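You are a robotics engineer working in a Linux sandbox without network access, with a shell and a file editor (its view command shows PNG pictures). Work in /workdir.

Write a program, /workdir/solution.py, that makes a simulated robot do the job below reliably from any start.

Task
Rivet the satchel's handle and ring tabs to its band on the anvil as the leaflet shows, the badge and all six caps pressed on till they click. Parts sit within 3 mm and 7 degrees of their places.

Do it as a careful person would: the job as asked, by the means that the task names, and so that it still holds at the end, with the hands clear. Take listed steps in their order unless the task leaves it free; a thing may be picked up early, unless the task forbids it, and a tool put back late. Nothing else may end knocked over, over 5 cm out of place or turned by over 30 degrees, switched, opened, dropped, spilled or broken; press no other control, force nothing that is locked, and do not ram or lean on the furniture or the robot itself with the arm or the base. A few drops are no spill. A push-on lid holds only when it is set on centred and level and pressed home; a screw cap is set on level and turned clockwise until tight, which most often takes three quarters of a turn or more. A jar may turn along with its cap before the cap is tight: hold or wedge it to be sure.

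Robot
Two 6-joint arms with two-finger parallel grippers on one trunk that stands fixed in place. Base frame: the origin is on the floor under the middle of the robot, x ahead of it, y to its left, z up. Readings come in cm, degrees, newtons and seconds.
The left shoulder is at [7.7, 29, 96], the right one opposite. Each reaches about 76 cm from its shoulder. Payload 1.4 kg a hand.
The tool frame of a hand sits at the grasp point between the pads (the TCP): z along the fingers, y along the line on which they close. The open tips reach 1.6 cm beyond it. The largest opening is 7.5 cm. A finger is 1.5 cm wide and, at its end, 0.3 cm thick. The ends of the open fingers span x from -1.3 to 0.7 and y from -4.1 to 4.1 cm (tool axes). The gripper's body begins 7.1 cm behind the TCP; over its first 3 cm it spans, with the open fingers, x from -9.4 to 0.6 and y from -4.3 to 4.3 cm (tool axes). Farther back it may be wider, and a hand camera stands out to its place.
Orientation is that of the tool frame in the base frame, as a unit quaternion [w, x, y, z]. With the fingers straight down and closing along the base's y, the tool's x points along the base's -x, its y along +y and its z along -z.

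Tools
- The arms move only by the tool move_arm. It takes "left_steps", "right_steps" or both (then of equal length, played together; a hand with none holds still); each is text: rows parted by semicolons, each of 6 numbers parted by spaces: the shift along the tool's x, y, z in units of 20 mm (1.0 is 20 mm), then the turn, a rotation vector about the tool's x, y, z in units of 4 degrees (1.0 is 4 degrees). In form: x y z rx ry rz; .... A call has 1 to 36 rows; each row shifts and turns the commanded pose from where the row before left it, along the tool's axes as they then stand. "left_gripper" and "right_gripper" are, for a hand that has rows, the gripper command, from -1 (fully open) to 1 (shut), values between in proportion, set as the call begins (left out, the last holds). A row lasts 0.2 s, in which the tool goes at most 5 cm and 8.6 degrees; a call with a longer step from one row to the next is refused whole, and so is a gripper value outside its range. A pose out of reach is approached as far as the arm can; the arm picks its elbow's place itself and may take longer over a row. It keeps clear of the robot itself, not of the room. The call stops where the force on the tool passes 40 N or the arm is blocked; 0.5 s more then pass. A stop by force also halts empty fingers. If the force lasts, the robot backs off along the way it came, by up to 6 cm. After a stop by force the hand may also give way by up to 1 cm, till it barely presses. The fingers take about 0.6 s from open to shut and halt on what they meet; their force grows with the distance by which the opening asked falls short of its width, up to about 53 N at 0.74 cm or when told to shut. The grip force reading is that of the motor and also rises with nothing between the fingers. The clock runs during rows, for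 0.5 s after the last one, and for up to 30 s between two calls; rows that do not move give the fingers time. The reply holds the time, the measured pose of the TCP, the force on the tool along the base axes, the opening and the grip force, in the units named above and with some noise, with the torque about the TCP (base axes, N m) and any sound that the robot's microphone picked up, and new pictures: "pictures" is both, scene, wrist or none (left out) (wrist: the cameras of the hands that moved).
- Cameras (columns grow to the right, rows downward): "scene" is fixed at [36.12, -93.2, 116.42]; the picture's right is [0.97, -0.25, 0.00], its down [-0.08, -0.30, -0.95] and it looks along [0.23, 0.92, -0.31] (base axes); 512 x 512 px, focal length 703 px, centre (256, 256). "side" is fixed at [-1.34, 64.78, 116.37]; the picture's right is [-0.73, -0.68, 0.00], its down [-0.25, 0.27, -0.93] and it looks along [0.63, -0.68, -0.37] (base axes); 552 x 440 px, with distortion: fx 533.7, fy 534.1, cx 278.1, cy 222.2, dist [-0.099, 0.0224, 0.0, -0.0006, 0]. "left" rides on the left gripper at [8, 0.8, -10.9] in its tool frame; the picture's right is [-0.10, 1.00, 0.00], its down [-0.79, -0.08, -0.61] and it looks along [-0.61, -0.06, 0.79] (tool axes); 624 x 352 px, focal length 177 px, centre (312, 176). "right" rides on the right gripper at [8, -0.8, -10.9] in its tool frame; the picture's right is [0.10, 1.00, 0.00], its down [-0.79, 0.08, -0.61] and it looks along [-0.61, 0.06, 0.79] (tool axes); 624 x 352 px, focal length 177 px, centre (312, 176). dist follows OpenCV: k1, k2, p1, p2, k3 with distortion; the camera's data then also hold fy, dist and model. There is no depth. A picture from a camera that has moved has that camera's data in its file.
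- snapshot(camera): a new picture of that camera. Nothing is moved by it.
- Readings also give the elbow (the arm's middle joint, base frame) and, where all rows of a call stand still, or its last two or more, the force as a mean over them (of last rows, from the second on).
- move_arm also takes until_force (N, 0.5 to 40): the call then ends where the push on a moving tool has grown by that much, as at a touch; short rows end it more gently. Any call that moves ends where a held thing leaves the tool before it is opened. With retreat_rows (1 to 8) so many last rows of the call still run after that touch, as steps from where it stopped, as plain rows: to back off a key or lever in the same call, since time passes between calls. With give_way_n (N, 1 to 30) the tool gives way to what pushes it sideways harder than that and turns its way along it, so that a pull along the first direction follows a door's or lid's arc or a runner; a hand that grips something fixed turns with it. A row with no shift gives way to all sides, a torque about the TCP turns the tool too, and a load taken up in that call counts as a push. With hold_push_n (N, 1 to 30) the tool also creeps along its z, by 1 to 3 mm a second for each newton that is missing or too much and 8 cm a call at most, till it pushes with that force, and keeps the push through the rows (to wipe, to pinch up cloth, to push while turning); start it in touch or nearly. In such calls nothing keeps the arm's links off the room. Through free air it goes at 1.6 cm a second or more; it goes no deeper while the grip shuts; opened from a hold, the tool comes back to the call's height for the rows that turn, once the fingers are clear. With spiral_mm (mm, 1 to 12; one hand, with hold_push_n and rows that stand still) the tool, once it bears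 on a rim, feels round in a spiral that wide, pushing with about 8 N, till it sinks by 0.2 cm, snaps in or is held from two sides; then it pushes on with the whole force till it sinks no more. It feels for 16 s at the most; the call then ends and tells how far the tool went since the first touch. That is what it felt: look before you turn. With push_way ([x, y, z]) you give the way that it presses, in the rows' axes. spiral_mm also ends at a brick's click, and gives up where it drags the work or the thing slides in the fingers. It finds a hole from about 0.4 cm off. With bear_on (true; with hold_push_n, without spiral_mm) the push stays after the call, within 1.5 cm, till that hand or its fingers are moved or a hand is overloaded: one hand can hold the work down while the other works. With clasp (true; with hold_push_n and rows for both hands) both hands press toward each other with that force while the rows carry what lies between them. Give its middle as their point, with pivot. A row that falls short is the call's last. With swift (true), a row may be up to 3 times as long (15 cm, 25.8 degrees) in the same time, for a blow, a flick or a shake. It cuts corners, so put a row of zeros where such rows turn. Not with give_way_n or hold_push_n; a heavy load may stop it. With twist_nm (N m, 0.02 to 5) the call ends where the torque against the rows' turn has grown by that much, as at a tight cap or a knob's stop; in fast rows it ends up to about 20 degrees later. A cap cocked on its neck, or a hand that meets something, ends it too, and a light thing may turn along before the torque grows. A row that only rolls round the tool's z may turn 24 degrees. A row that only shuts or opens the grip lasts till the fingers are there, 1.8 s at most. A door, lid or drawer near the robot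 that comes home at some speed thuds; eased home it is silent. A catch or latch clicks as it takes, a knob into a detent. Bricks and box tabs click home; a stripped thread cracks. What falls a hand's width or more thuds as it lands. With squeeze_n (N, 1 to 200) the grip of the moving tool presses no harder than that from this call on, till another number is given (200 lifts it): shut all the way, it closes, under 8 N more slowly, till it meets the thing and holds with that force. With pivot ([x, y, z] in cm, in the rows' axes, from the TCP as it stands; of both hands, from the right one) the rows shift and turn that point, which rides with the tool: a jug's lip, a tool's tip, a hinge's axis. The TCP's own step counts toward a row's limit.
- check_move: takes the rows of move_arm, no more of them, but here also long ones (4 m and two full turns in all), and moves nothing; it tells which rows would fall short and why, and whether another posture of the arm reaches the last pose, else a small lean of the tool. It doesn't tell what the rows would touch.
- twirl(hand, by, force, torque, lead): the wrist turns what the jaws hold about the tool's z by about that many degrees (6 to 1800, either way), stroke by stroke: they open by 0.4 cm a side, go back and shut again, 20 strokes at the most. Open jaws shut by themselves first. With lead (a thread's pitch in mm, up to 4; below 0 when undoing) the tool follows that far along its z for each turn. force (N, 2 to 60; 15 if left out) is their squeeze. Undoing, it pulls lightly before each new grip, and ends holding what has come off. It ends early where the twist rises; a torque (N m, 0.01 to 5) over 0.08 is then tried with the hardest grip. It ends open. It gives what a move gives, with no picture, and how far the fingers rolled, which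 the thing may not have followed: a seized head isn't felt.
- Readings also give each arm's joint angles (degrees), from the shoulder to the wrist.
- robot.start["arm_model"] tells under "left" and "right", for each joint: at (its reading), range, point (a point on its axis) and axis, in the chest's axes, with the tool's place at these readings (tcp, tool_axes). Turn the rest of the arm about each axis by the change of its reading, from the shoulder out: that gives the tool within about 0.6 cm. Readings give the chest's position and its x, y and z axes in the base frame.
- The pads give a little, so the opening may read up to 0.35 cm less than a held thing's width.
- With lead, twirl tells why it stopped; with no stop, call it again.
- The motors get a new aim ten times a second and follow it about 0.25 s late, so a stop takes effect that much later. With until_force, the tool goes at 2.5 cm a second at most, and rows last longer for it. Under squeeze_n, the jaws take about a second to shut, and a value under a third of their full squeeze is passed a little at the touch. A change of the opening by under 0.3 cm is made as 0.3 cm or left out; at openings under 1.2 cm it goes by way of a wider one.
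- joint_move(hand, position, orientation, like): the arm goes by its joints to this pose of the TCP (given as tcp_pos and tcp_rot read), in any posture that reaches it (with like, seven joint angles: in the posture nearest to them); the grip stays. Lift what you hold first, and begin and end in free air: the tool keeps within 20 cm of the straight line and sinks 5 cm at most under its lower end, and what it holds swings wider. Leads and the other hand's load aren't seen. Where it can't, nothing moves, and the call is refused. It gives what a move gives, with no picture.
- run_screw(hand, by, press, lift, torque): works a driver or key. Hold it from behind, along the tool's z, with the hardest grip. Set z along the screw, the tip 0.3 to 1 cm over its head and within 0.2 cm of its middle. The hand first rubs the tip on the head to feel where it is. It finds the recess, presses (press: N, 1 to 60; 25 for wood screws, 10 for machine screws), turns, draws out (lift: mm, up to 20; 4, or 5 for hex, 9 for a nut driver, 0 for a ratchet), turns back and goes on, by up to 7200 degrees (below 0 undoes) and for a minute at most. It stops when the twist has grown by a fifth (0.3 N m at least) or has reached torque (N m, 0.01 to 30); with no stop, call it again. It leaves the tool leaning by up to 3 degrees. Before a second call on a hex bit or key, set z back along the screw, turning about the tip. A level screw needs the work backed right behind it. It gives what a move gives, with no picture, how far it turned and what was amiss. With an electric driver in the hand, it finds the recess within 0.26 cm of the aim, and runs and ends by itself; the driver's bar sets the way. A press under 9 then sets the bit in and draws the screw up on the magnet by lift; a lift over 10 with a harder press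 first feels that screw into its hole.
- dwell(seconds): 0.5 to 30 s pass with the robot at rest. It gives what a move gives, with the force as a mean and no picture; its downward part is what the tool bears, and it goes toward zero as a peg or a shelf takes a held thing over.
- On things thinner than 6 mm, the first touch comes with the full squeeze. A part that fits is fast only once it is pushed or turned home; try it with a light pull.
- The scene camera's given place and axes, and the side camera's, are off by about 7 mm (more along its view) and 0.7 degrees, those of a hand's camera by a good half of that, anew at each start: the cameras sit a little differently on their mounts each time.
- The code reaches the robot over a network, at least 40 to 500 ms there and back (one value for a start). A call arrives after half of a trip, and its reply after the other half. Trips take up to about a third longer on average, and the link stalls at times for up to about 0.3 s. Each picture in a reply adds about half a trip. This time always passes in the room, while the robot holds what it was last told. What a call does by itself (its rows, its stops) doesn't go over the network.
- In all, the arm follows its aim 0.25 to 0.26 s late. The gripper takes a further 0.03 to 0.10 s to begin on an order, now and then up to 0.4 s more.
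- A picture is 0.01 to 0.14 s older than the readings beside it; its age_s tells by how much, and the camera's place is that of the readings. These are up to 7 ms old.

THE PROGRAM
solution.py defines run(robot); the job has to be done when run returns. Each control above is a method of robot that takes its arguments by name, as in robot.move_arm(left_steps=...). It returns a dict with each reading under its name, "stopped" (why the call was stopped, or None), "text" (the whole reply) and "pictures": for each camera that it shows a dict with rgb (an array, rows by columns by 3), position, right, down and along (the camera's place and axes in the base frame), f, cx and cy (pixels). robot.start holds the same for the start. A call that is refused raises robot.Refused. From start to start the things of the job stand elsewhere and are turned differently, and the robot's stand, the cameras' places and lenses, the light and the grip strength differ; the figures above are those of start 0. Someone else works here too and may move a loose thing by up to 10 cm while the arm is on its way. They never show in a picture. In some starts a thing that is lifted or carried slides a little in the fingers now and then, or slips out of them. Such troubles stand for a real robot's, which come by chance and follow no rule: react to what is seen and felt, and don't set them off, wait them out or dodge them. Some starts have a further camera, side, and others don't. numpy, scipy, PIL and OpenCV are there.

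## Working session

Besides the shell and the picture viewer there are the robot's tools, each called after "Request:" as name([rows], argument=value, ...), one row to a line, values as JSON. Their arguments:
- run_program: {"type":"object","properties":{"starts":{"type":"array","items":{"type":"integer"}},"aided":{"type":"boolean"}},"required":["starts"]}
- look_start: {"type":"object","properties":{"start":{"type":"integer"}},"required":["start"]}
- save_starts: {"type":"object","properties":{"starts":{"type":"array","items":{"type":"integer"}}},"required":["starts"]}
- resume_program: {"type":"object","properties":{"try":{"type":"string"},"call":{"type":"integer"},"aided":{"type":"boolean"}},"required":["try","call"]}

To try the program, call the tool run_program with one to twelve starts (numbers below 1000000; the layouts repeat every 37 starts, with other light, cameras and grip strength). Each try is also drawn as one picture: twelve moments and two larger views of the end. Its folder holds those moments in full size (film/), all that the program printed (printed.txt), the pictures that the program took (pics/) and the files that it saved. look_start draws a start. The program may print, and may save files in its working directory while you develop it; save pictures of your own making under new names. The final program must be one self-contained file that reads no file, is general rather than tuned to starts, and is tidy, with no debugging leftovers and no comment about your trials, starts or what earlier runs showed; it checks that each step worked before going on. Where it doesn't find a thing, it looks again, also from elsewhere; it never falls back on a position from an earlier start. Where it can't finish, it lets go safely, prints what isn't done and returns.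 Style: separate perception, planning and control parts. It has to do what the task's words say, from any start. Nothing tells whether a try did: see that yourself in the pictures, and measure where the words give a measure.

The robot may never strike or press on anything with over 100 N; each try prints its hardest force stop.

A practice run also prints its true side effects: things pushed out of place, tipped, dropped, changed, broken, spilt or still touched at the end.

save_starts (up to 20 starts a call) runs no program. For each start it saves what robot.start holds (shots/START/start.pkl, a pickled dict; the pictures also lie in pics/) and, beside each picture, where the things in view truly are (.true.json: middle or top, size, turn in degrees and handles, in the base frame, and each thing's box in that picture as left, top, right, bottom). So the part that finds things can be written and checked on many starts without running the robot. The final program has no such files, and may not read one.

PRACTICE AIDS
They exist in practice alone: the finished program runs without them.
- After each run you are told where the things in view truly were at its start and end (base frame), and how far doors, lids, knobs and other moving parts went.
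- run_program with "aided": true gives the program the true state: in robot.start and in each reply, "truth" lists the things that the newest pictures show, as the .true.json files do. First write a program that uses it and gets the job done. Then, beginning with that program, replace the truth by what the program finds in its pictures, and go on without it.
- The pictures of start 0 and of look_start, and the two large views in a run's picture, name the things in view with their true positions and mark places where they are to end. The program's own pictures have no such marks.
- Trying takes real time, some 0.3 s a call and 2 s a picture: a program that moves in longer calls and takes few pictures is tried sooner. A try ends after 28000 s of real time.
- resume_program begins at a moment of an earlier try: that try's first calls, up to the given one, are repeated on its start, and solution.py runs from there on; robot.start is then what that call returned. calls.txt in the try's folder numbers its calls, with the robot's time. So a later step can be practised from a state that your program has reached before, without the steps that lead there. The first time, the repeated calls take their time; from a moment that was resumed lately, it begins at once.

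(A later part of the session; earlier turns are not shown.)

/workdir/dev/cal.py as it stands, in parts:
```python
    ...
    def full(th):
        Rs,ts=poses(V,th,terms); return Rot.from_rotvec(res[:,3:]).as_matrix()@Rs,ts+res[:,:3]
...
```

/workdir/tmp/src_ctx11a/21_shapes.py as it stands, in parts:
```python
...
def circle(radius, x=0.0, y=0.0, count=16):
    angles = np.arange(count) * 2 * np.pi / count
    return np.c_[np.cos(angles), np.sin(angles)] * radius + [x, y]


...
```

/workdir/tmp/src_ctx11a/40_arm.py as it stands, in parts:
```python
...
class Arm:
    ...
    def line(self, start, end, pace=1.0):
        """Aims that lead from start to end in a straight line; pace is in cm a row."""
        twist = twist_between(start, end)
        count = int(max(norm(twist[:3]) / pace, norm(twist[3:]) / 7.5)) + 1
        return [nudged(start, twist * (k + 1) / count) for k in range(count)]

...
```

View /workdir/tmp/a.png

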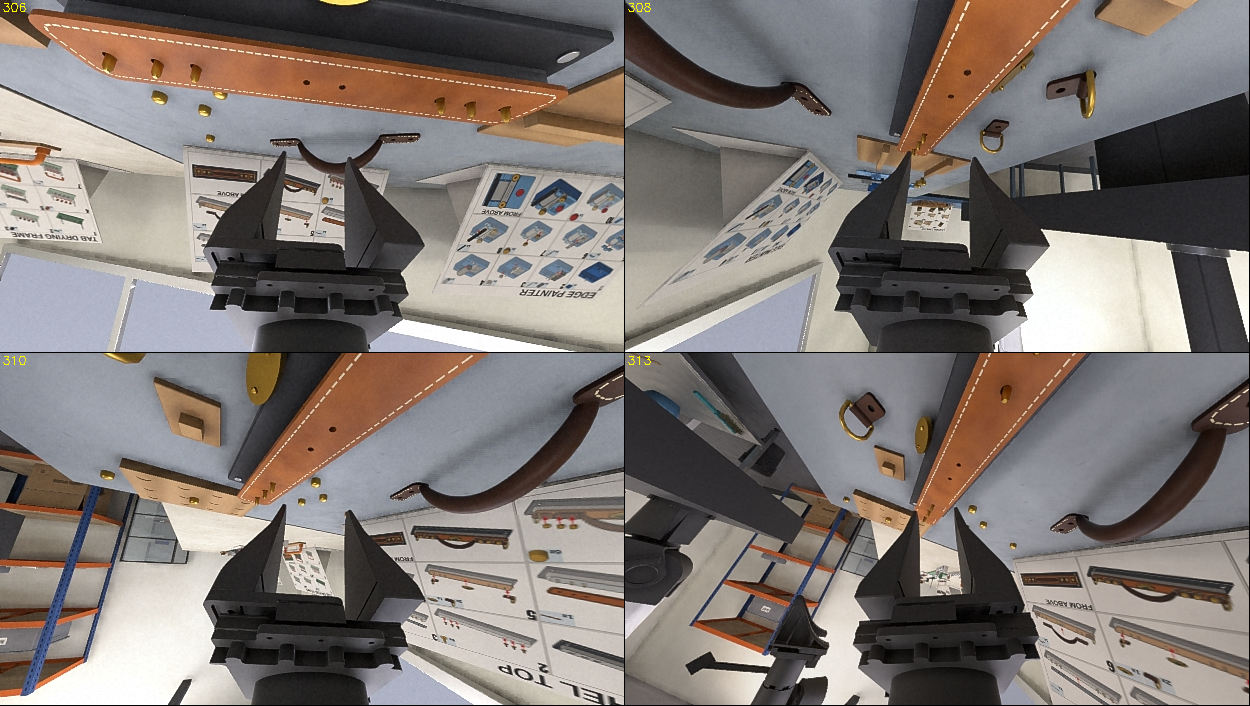

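```bash
cd /workdir && grep -H "SNAPHELD badge" runs/0[34]*/dev.txt | cut -c1-200; echo; grep -H "SNAP badge" runs/0[34]*/dev.txt | cut -c1-100; grep -c "MAP" runs/04*/dev.txt | grep -v ":0"; cat dev/x8.py | head -80
```

```text
runs/040_start0/dev.txt:  SNAPHELD badge False 33 tilt 34 r 53 w 1.66 [-0.06  0.11  0.05  0.59  0.22 -0.16]
runs/040_start0/dev.txt:  SNAPHELD badge False 33 tilt 32 r 54 w 1.66 [-0.11  0.06  0.05  0.69  0.28  0.16]
runs/040_start0/dev.txt:  SNAPHELD badge False 36 tilt 38 r 53 w 1.66 [-0.17  0.17  0.01  1.06  0.47  0.49]
runs/040_start0/dev.txt:  SNAPHELD badge False 36 tilt 62 r 53 w 1.26 [-0.34 -0.04 -0.08  2.1  -0.39  0.76]
runs/040_start0/dev.txt:  SNAPHELD badge False 39 tilt 62 r 53 w 1.28 [-0.42 -0.14 -0.33  0.87  0.18  0.5 ]
runs/040_start1/dev.txt:  SNAPHELD badge False 39 tilt 6 r 41 w 1.65 [-0.14  0.06 -0.01 -0.18  0.33 -0.06]
runs/040_start13/dev.txt:  SNAPHELD badge False 39 tilt 15 r 44 w 1.67 [-0.39  0.07 -0.01 -0.13  0.89  0.04]
runs/040_start13/dev.txt:  SNAPHELD badge False 39 tilt 14 r 43 w 1.67 [-0.16 -0.05 -0.02  0.67  0.94 -0.05]
runs/040_start13/dev.txt:  SNAPHELD badge False 39 tilt 15 r 44 w 1.67 [-0.04  0.06  0.05 -0.17  0.17  0.07]
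runs/040_start13/dev.txt:  SNAPHELD badge False 39 tilt 15 r 44 w 1.67 [ 0.05  0.04  0.04  0.08  0.08 -0.01]
runs/040_start2/dev.txt:  SNAPHELD badge False 39 tilt 5 r 46 w 1.64 [-0.03 -0.    0.05 -0.16 -0.16  0.1 ]
runs/040_start2/dev.txt:  SNAPHELD badge False 39 tilt 6 r 45 w 1.64 [-0.09 -0.04  0.02 -0.33  0.    0.01]
runs/040_start2/dev.txt:  SNAPHELD badge False 39 tilt 5 r 46 w 1.67 [ 0.01  0.    0.02  0.09 -0.24  0.  ]
runs/040_start2/dev.txt:  SNAPHELD badge False 39 tilt 6 r 46 w 1.67 [-0.13 -0.01  0.01 -0.42  0.07 -0.14]
runs/040_start3/dev.txt:  SNAPHELD badge False 39 tilt 5 r 46 w 1.65 [-0.09  0.07  0.    0.17 -0.16  0.08]
runs/040_start3/dev.txt:  SNAPHELD badge False 39 tilt 5 r 46 w 1.65 [-0.13  0.01  0.01 -0.24 -0.4   0.05]
runs/040_start4/dev.txt:  SNAPHELD badge False 39 tilt 14 r 48 w 1.65 [-0.2  -0.31 -0.05 -0.56  0.26 -0.38]
runs/040_start4/dev.txt:  SNAPHELD badge False 20 tilt 6 r 46 w 0.51 [ 0.59 -0.16 -0.37 -1.46 -0.82  0.18]
runs/040_start5/dev.txt:  SNAPHELD badge False 20 tilt 32 r 58 w 3.81 [ 0.68 -0.13 -1.1   1.76  1.77  0.4 ]
runs/040_start5/dev.txt:  SNAPHELD badge False 20 tilt 61 r 58 w 3.81 [ 0.91 -0.51 -0.35 -1.86 -0.55  0.25]
runs/040_start8/dev.txt:  SNAPHELD badge False 39 tilt 13 r 39 w 1.65 [-0.01 -0.01 -0.03 -0.   -0.15 -0.2 ]
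runs/040_start8/dev.txt:  SNAPHELD badge False 39 tilt 6 r 39 w 1.65 [ 0.02  0.03 -0.02  0.08 -0.08 -0.15]
runs/040_start8/dev.txt:  SNAPHELD badge False 39 tilt 6 r 39 w 1.65 [-0.05  0.07  0.04 -0.1  -0.23 -0.02]
runs/040_start9/dev.txt:  SNAPHELD badge True 33 tilt 10 r 46 w 1.66 [-0.06  0.06 -0.05 -0.   -0.16 -0.14]

runs/037_start3/dev.txt:  SNAP badge False 60
runs/037_start4/dev.txt:  SNAP badge True 30
runs/040_start13/dev.txt:  SNAP badge True 33
runs/040_start2/dev.txt:  SNAP badge True 20
runs/040_start3/dev.txt:  SNAP badge True 25
runs/040_start8/dev.txt:  SNAP badge True 29
runs/042_start16/dev.txt:  SNAP badge True 20
runs/042_start25/dev.txt:  SNAP badge True 25
runs/042_start3/dev.txt:  SNAP badge True 29
runs/042_start9/dev.txt:  SNAP badge True 29
runs/045_start13/dev.txt:  SNAP badge True 33
runs/045_start6/dev.txt:  SNAP badge True 33
runs/045_start9/dev.txt:  SNAP badge True 29
runs/042_start16/dev.txt:39
runs/042_start2/dev.txt:23
runs/042_start25/dev.txt:20
runs/042_start3/dev.txt:20
runs/042_start4/dev.txt:100
runs/042_start5/dev.txt:35
runs/042_start9/dev.txt:40
def run(robot):
    robot=Recorder(robot); hands=Hands(robot); rng=np.random.default_rng(1); ALL=collections.defaultdict(list)
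    for hand,place,tilt in (('left',(47,9,86),5),('right',(57,-6,86),25),('right',(42,-10,86),0)):
        arm=hands.use(hands.arms[hand].eye); base=reaching(arm,place,tilt); K=arm.kinematics
        hands.go(shifted(base,3*Z))
        out_=unit((base[:3,3]-K.base)*[1,1,0]); side=np.cross(Z,out_)
        for mode in ('H','R','R2','T'):
            E=[]
            for trial in range(3):
                T=shifted(base,np.r_[rng.uniform(-1.5,1.5,2),0])
                arm.reach(nudged(T,np.r_[2,2,3,0,0,rng.uniform(-5,5)]),0,1.5)
                for step,extra in enumerate((1.0,.6,.3,0)): arm.reach(shifted(T,(.4+extra)*Z),max(1/(step+1),.4))
                e=[]
                for attempt in range(7):
                    turn=2.4*attempt; G=shifted(T,0.03*np.sqrt(attempt)*np.array([np.cos(turn),np.sin(turn),0]))
                    above,down=arm.command(shifted(G,.5*Z)),arm.command(G)
                    top=arm.command(shifted(G,1.5*Z))
                    rise=shifted(arm.aim,max(top[2,3]-arm.aim[2,3],0)*Z)
                    if mode=='H': aside=top
                    elif mode=='R': aside=K.tool(K.joints(top)+[.6,0,0,0,1.3,1.5])
                    elif mode=='R2': aside=K.tool(K.joints(top)+[.6,0,0,0,-1.3,1.5])
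                    else: aside=nudged(top,np.r_[0,0,0,1.5*(out_+side+Z)])
                    arm.play([*arm.line(arm.aim,rise,1),aside,aside,*arm.line(aside,above,.5),*arm.line(above,down,.2)])
                    t=twist_between(G,arm.fingers); arm.allow_for(max(.25,.6/(1+.5*attempt))*t); e.append([t[:3]@out_,t[:3]@side,t[5],t[3:]@out_,t[2]])
                E.append(e)
            E=np.array(E); ALL[mode]+=list(E)
            print(hand,place,mode,'first',np.sqrt((E[:,0,:3]**2).mean(0)),'later rms',np.sqrt((E[:,2:,:4]**2).mean((0,1))),'z',E[:,:,4].mean().round(2),E[:,:,4].std().round(2))
    for m,E in ALL.items():
        E=np.array(E); print(m,np.sqrt((E[:,:,:3]**2).mean(0)).T.round(3).tolist())
    print('cpu',_time.process_time(),'real',_time.time()-T0,robot.n)
```

```bash
cd /workdir && grep -n "MAP" -r tmp/*.py dev/*.py tmp/src_ctx10a | head; grep -h "MAP" runs/042_start4/dev.txt | head -5; grep -n -B2 -A14 "MAP" tmp/src_ctx10a/*.py | cut -c1-220 | head -70
```

```text
  MAP 0 True -0.015 -0.254 -0.1 -0.024 0.00 [47.25 -6.28]
  MAP 1 True -0.019 0.035 0.1 -0.135 -0.13 [47.34 -6.34]
  MAP 2 True -0.009 0.039 0.2 -0.114 -0.14 [47.37 -6.32]
  MAP 3 True 0.309 0.130 -0.0 0.001 0.00 [47.46 -6.14]
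  MAP 4 True 0.175 -0.134 2.8 -0.051 -0.00 [47.48 -6.14]
```

```bash
cd /workdir && ls runs/042_start4 | head -20; grep -n "MAP" runs/042_start4/*.py 2>/dev/null | head; cat > tmp/m1.py <<'E'
import glob,re,numpy as np,cv2
ims=[]
for d in sorted(glob.glob('/workdir/runs/042_start*')):
    R=[l.replace('[',' ').replace(']',' ').split() for l in open(d+'/dev.txt') if l.startswith('  MAP')]
    if not R: continue
    im=np.full((400,400,3),255,np.uint8); P=lambda a,b:(int(200+a*450),int(200-b*450))
    for t in np.arange(-.4,.41,.1): cv2.line(im,P(t,-.5),P(t,.5),(225,)*3); cv2.line(im,P(-.5,t),P(.5,t),(225,)*3 )
    cv2.line(im,P(0,-.5),P(0,.5),(150,)*3); cv2.line(im,P(-.5,0),P(.5,0),(150,)*3)
    for i,r in enumerate(R):
        a,b,yaw,z1,z2=map(float,r[3:8]); z=z2
        col=(0,0,255) if r[2]=='False' else (0,160,0) if z<-.085 else (0,190,230) if z<-.04 else (90,90,90)
        cv2.circle(im,P(np.clip(a,-.43,.43),np.clip(b,-.43,.43)),4,col,-1)
        if r[2]=='False': cv2.circle(im,P(float(R[i-1][3]),float(R[i-1][4])),8,(0,0,255),1)
    cv2.putText(im,d[-8:],(5,15),0,.5,(0,0,0)); ims.append(im)
ims+=[ims[0]*0]*(8-len(ims))
cv2.imwrite('/workdir/tmp/a.png',np.vstack([np.hstack(ims[:4]),np.hstack(ims[4:])]))
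E
python3 tmp/m1.py
```

```text
calls.txt
dev.txt
end.pkl
film
film.png
log.txt
pics
printed.txt
solution.py
survey.pkl
v
2480:        print('  MAP',k,ok,'%.3f %.3f %.1f %.3f'%(d[:3]@a,d[:3]@b,d[5],H.height()-rim),'%.2f'%d[2],band.place[:2].round(2))
```

View /workdir/tmp/a.png

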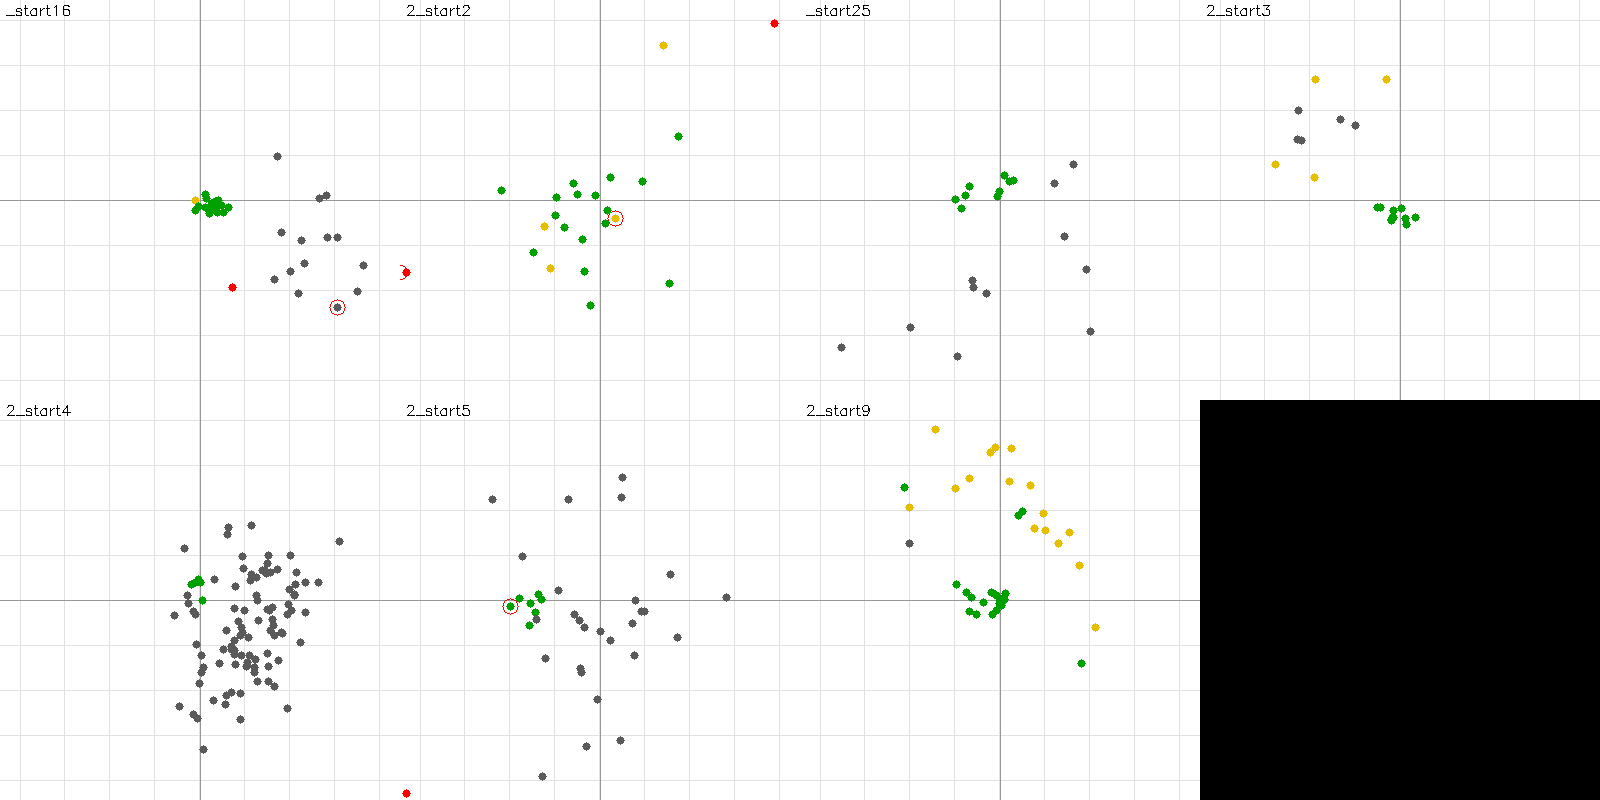

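```bash
cd /workdir && for s in 2 3 9; do echo "=== $s"; awk '/PLAN badge/{f=1} /STEP DONE the badge/{f=0} f' runs/040_start$s/dev.txt | grep -v "in hand" | cut -c1-170 | head -48; done
```

```text
=== 2
PLAN badge at 0.0 cm from  badge [31.1  8.9 75.4]->[46.3  8.9 77.2] left cost 2.4 tilt 5->5 az -122->-90 at [-0.3  0.   0.1]
 seen q 1.00 [-0.24 -0.21  0.    0.   -0.    1.8 ] [1.0] None
 at grasp q 0.98 err [-0.    0.02  0.02  0.25 -0.2   0.08] [-0.25  0.28  1.06]
 shut w 1.67 of 1.76 []
   dab [-0.07  0.08 -0.2 ] [ 0.4 -0.3  3.9] j [-0.13  0.22  0.18 -0.21 -0.33  0.08]
   levelled [0.01 0.13 0.16] None
   dab [0.28 0.21 0.01] [-0.4  0.   3.7] j [-0.49  0.14 -0.31  0.03 -0.25 -0.33]
   dab [ 0.09  0.11 -0.09] [ 1.3 -0.9  4. ] j [-0.24 -0.31  0.77 -0.86 -0.17 -0.23]
   dab [ 0.07  0.07 -0.09] [ 1.  -0.6  4.4] j [-0.17 -0.03  0.27 -0.42 -0.1  -0.01]
   dab [ 0.08 -0.1  -0.02] [ 0.5 -0.1  4.4] j [-0.06 -0.2   0.38 -0.67 -0.28  0.08]
   dab [ 0.02  0.01 -0.11] [-1.   0.5  3.2] j [-0.07 -0.03  0.32 -0.47 -0.09  0.09]
  DABS badge left 5
   press 20 [ 0.   -0.01  0.05] [0.45 0.09 2.47] []
   press 25 [-0.02 -0.03  0.04] [-0.13  0.21  2.2 ] []
   press 29 [0.   0.02 0.04] [ 0.04 -0.28  1.72] []
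   press 33 [-0.04 -0.04  0.05] [-1.08  0.32  2.23] []
   press 36 [-0.02 -0.01  0.06] [ 0.29 -0.47  4.04] []
   press 39 [-0.03 -0.    0.05] [-0.57  0.29  2.93] []
  SNAPHELD badge False 39 tilt 5 r 46 w 1.64 [-0.03 -0.    0.05 -0.16 -0.16  0.1 ]
   dab [-0.07 -0.04 -0.03] [-0.3  0.1  2.2] j [-0.08 -0.16  0.47 -0.35 -0.25 -0.1 ]
   levelled [0.   0.02 0.02] None
   dab [ 0.35  0.2  -0.03] [ 0.2 -0.4  3.6] j [-0.53  0.16 -0.26 -0.23 -0.2  -0.1 ]
   dab [ 0.07  0.06 -0.08] [ 1.6 -0.9  3.1] j [-0.21 -0.43  0.97 -1.12 -0.22  0.02]
   dab [ 0.    0.07 -0.08] [-0.9  0.4  1.4] j [-0.21 -0.45  1.   -0.98 -0.31 -0.06]
   dab [ 0.06 -0.06 -0.04] [ 1.  -0.8  2.8] j [-0.1  -0.22  0.47 -0.68 -0.31  0.  ]
   dab [ 0.13 -0.   -0.05] [ 1.  -0.8  3.4] j [-0.12 -0.31  0.67 -0.95 -0.11 -0.15]
   dab [ 0.   -0.02 -0.05] [0.6 0.2 2.4] j [-0.08 -0.18  0.42 -0.45 -0.27 -0.23]
   dab [ 0.05 -0.11 -0.04] [ 1.  -0.4  2. ] j [-0.01 -0.48  0.95 -1.15 -0.26 -0.27]
   dab [ 0.08  0.02 -0.08] [ 1.2 -0.6  2.7] j [-0.15 -0.41  0.92 -1.06 -0.23 -0.33]
   dab [-0.1  -0.11 -0.01] [ 0.3 -0.9  3.6] j [ 0.12  0.03  0.11 -0.05 -0.49 -0.05]
   levelled [0.   0.01 0.01] None
   dab [0.22 0.2  0.01] [ 1.1 -0.4  3.2] j [-0.45  0.1  -0.24  0.03 -0.22 -0.09]
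   dab [ 0.07  0.08 -0.1 ] [-0.7  0.1  2.6] j [-0.21  0.02  0.18 -0.31 -0.19 -0.07]
   dab [-0.04  0.07 -0.07] [ 1.  -0.1  2.5] j [-0.16 -0.06  0.27 -0.18 -0.27 -0.02]
   dab [-0.04 -0.1  -0.08] [-0.6  0.   2.8] j [ 0.02  0.14 -0.08 -0.05 -0.27  0.08]
   dab [ 0.1   0.   -0.08] [ 1.  -0.5  3. ] j [-0.11 -0.1   0.37 -0.63 -0.12 -0.13]
   dab [-0.06  0.03 -0.09] [0.2 0.1 2.9] j [ 0.04 -0.    0.26 -0.19  0.09  0.04]
   dab [ 0.06 -0.14 -0.08] [ 1.4 -1.1  4.4] j [ 0.06 -0.03  0.23 -0.58 -0.12  0.  ]
   dab [ 0.02  0.04 -0.08] [ 1.3 -0.6  2.9] j [-0.13 -0.05  0.27 -0.32 -0.19 -0.08]
   dab [-0.19  0.03 -0.03] [0.  0.1 2.1] j [ 0.09 -0.01  0.28  0.05 -0.31  0.09]
   levelled [0.   0.02 0.02] None
   dab [0.27 0.17 0.01] [ 0.5 -0.5  4.4] j [-0.42 -0.01 -0.03 -0.3  -0.14 -0.11]
   dab [ 0.13  0.03 -0.05] [0.6 0.1 2.6] j [-0.1   0.12 -0.11 -0.16  0.07  0.04]
   dab [-0.02  0.05 -0.08] [ 0.8 -0.4  3. ] j [-0.06 -0.15  0.47 -0.43 -0.06 -0.08]
   dab [ 0.   -0.11 -0.06] [ 1.  -0.7  2.7] j [ 0.07 -0.17  0.46 -0.63 -0.11 -0.  ]
   dab [ 0.1   0.08 -0.06] [0.8 0.2 2.3] j [-0.22 -0.09  0.29 -0.39 -0.21 -0.31]
   dab [-0.03 -0.06 -0.07] [ 1.  -0.9  2.8] j [ 0.05 -0.15  0.44 -0.54 -0.07  0.18]
   dab [ 0.11 -0.03 -0.06] [-1.   0.9  2. ] j [-0.05 -0.17  0.47 -0.78 -0.01  0.  ]
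=== 3
PLAN badge at 0.0 cm from  badge [36.1  1.1 75.4]->[46.6  9.1 77.2] left cost 2.4 tilt 5->5 az -90->-90 at [-0.3  0.   0.1]
 seen q 0.93 [ 0.02  0.02 -0.    0.    0.    0.11] [0.93] None
 at grasp q 0.96 err [ 0.06  0.01  0.07  0.05 -0.01  0.08] [0.03 0.12 0.29]
 shut w 1.68 of 1.76 []
   dab [ 0.03  0.08 -0.16] [-0.3  0.2  2.8] j [-0.13  0.32 -0.08 -0.06 -0.3  -0.16]
   levelled [0.01 0.1  0.13] None
   dab [ 0.28  0.06 -0.02] [-1.5  0.7  2.8] j [-0.31  0.1  -0.2  -0.31 -0.17 -0.09]
   dab [ 0.05  0.13 -0.14] [-0.   0.1  2.8] j [-0.29  0.07  0.16 -0.25 -0.3  -0.01]
  DABS badge left 2
   press 20 [-0.03 -0.01  0.  ] [-1.41  0.53  1.91] []
   press 25 [-0.03  0.03 -0.01] [-0.83  0.45  1.49] []
   press 29 [-0.14  0.1   0.01] [-1.12  0.51  0.69] []
   press 33 [-0.08  0.08 -0.01] [-0.06 -0.03  2.5 ] []
   press 36 [-0.07  0.09 -0.01] [-0.7  -0.35  3.04] []
   press 39 [-0.09  0.07  0.  ] [ 0.81 -0.79  2.39] []
  SNAPHELD badge False 39 tilt 5 r 46 w 1.65 [-0.09  0.07  0.    0.17 -0.16  0.08]
   dab [ 0.08 -0.17 -0.04] [-0.9 -0.2  2.7] j [ 0.05  0.13 -0.12 -0.15 -0.29 -0.31]
   levelled [0.   0.02 0.03] None
   dab [0.2  0.2  0.02] [-0.9  0.6  2.4] j [-0.4   0.17 -0.39  0.21 -0.17 -0.15]
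   dab [ 0.07  0.16 -0.11] [ 0.6 -0.6  2.5] j [-0.25 -0.09  0.42 -0.49 -0.06  0.09]
  DABS badge left 2
   press 20 [-0.02 -0.06  0.02] [ 0.49 -0.17  1.59] []
   press 25 [-0.09  0.02  0.02] [-0.41  0.57  0.85] []
   press 29 [-0.09 -0.03 -0.01] [-1.06  0.68  1.72] []
   press 33 [-0.06  0.03  0.02] [-0.08  0.09  1.67] []
   press 36 [-0.09 -0.02  0.02] [ 1.58 -0.95  2.13] []
   press 39 [-0.13  0.01  0.01] [-0.29  0.07  0.28] []
  SNAPHELD badge False 39 tilt 5 r 46 w 1.65 [-0.13  0.01  0.01 -0.24 -0.4   0.05]
   dab [0.05 0.09 0.02] [ 1.  -0.3  3.7] j [-0.11 -0.24  0.51 -0.57 -0.23  0.11]
   levelled [-0.   -0.01 -0.02] None
   dab [ 0.29  0.22 -0.  ] [ 0.7 -0.3  3.2] j [-0.44 -0.25  0.45 -0.8  -0.03  0.13]
   dab [0.1  0.05 0.01] [ 1.1 -0.4  4.4] j [-0.17 -0.46  0.81 -0.93 -0.13  0.08]
   dab [ 0.03 -0.03  0.02] [ 1.1 -0.7  3.2] j [-0.04 -0.57  0.99 -1.01 -0.13 -0.11]
   dab [-0.03 -0.09  0.  ] [0.2 0.2 2.1] j [ 0.07 -0.6   1.1  -1.08 -0.12 -0.04]
   dab [-0.06 -0.02 -0.01] [-0.2  0.3  3.6] j [-0.04 -0.45  0.84 -0.69 -0.29 -0.13]
   dab [-0.01 -0.1  -0.02] [-1.3  1.   2.6] j [ 0.   -0.23  0.44 -0.51 -0.3  -0.13]
   dab [-0.07 -0.12 -0.  ] [ 0.3 -0.4  3.4] j [ 0.07 -0.36  0.65 -0.6  -0.29 -0.07]
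   dab [-0.04 -0.04 -0.01] [-1.4  1.   1.7] j [-0.04 -0.39  0.72 -0.64 -0.29 -0.12]
   dab [-0.02  0.01 -0.02] [-0.9  0.1  2.3] j [ 0.01  0.2  -0.19  0.23 -0.19 -0.11]
   levelled [0.   0.01 0.02] None
   dab [0.22 0.21 0.01] [ 1.6 -1.1  5. ] j [-0.42  0.06 -0.16 -0.02 -0.18 -0.28]
   dab [ 0.11  0.15 -0.1 ] [-0.7  1.   1.9] j [-0.29 -0.    0.22 -0.36 -0.16 -0.11]
  DABS badge left 10
 RESULT badge at 0.0 cm from  q 0.99 [ 0.07 -0.01 -0.   -0.5  -0.26  0.39] None call 396
PUSH badge [46.4  9.2 77.2]->[46.4  9.2 77.2] left cost 0.0 tilt 0->0 az -119->-119 at [-0.1  0.   0.6] r 46
   on top [-0.11 -0.08 -0.03] [ 0.46 -0.22  4.5 ] 0.32
   press 20 [0.03 0.05 0.03] [ 0.07 -0.2   2.44] []
    HEARD heard: snap call 404
=== 9
PLAN badge at 0.0 cm from  badge [38.3 10.5 75.5]->[47.   9.3 77.2] left cost 2.4 tilt 10->10 az 64->-90 at [0.3 0.  0.2]
 seen q 0.96 [-0.02 -0.09 -0.   -0.    0.   -0.66] [0.96] None
 at grasp q 0.96 err [ 0.01 -0.07 -0.    0.1   0.11 -0.21] [0.15 0.08 0.28]
 shut w 1.68 of 1.76 []
   dab [0.04 0.05 0.01] [ 0.8 -0.5  4.4] j [-0.12  0.06 -0.05  0.04 -0.34 -0.22]
   levelled [-0.   -0.01 -0.01] None
   dab [ 0.3   0.25 -0.01] [ 0.3 -0.1  3.9] j [-0.51 -0.25  0.5  -0.8  -0.2  -0.36]
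   dab [ 0.19  0.08 -0.  ] [0.5 0.4 4.1] j [-0.26 -0.33  0.63 -0.9  -0.18 -0.11]
   dab [ 0.12 -0.02  0.01] [0.9 0.4 3.8] j [-0.13 -0.48  0.9  -1.15 -0.2   0.04]
   dab [-0.03 -0.08 -0.03] [ 0.2 -0.1  3.4] j [-0.02 -0.67  1.34 -1.38 -0.29  0.22]
   dab [-0.07  0.   -0.16] [-1.4  0.4  2.4] j [-0.02 -0.27  0.89 -0.91 -0.15  0.18]
  DABS badge left 5
   press 20 [-0.07  0.01  0.02] [ 0.58 -0.35  3.33] []
   press 25 [-0.08  0.03  0.02] [-0.1  -0.07  3.29] []
   press 29 [-0.07  0.   -0.  ] [-0.45  0.43  2.33] []
    HEARD heard: snap call 279
   press 33 [-0.06  0.06 -0.05] [-0.83  0.27  1.44] ['heard: snap']
  SNAPHELD badge True 33 tilt 10 r 46 w 1.66 [-0.06  0.06 -0.05 -0.   -0.16 -0.14]
 RESULT badge at 0.0 cm from  q 0.99 [ 0.08  0.02 -0.12 -0.53 -0.79 -0.69] None call 287
```

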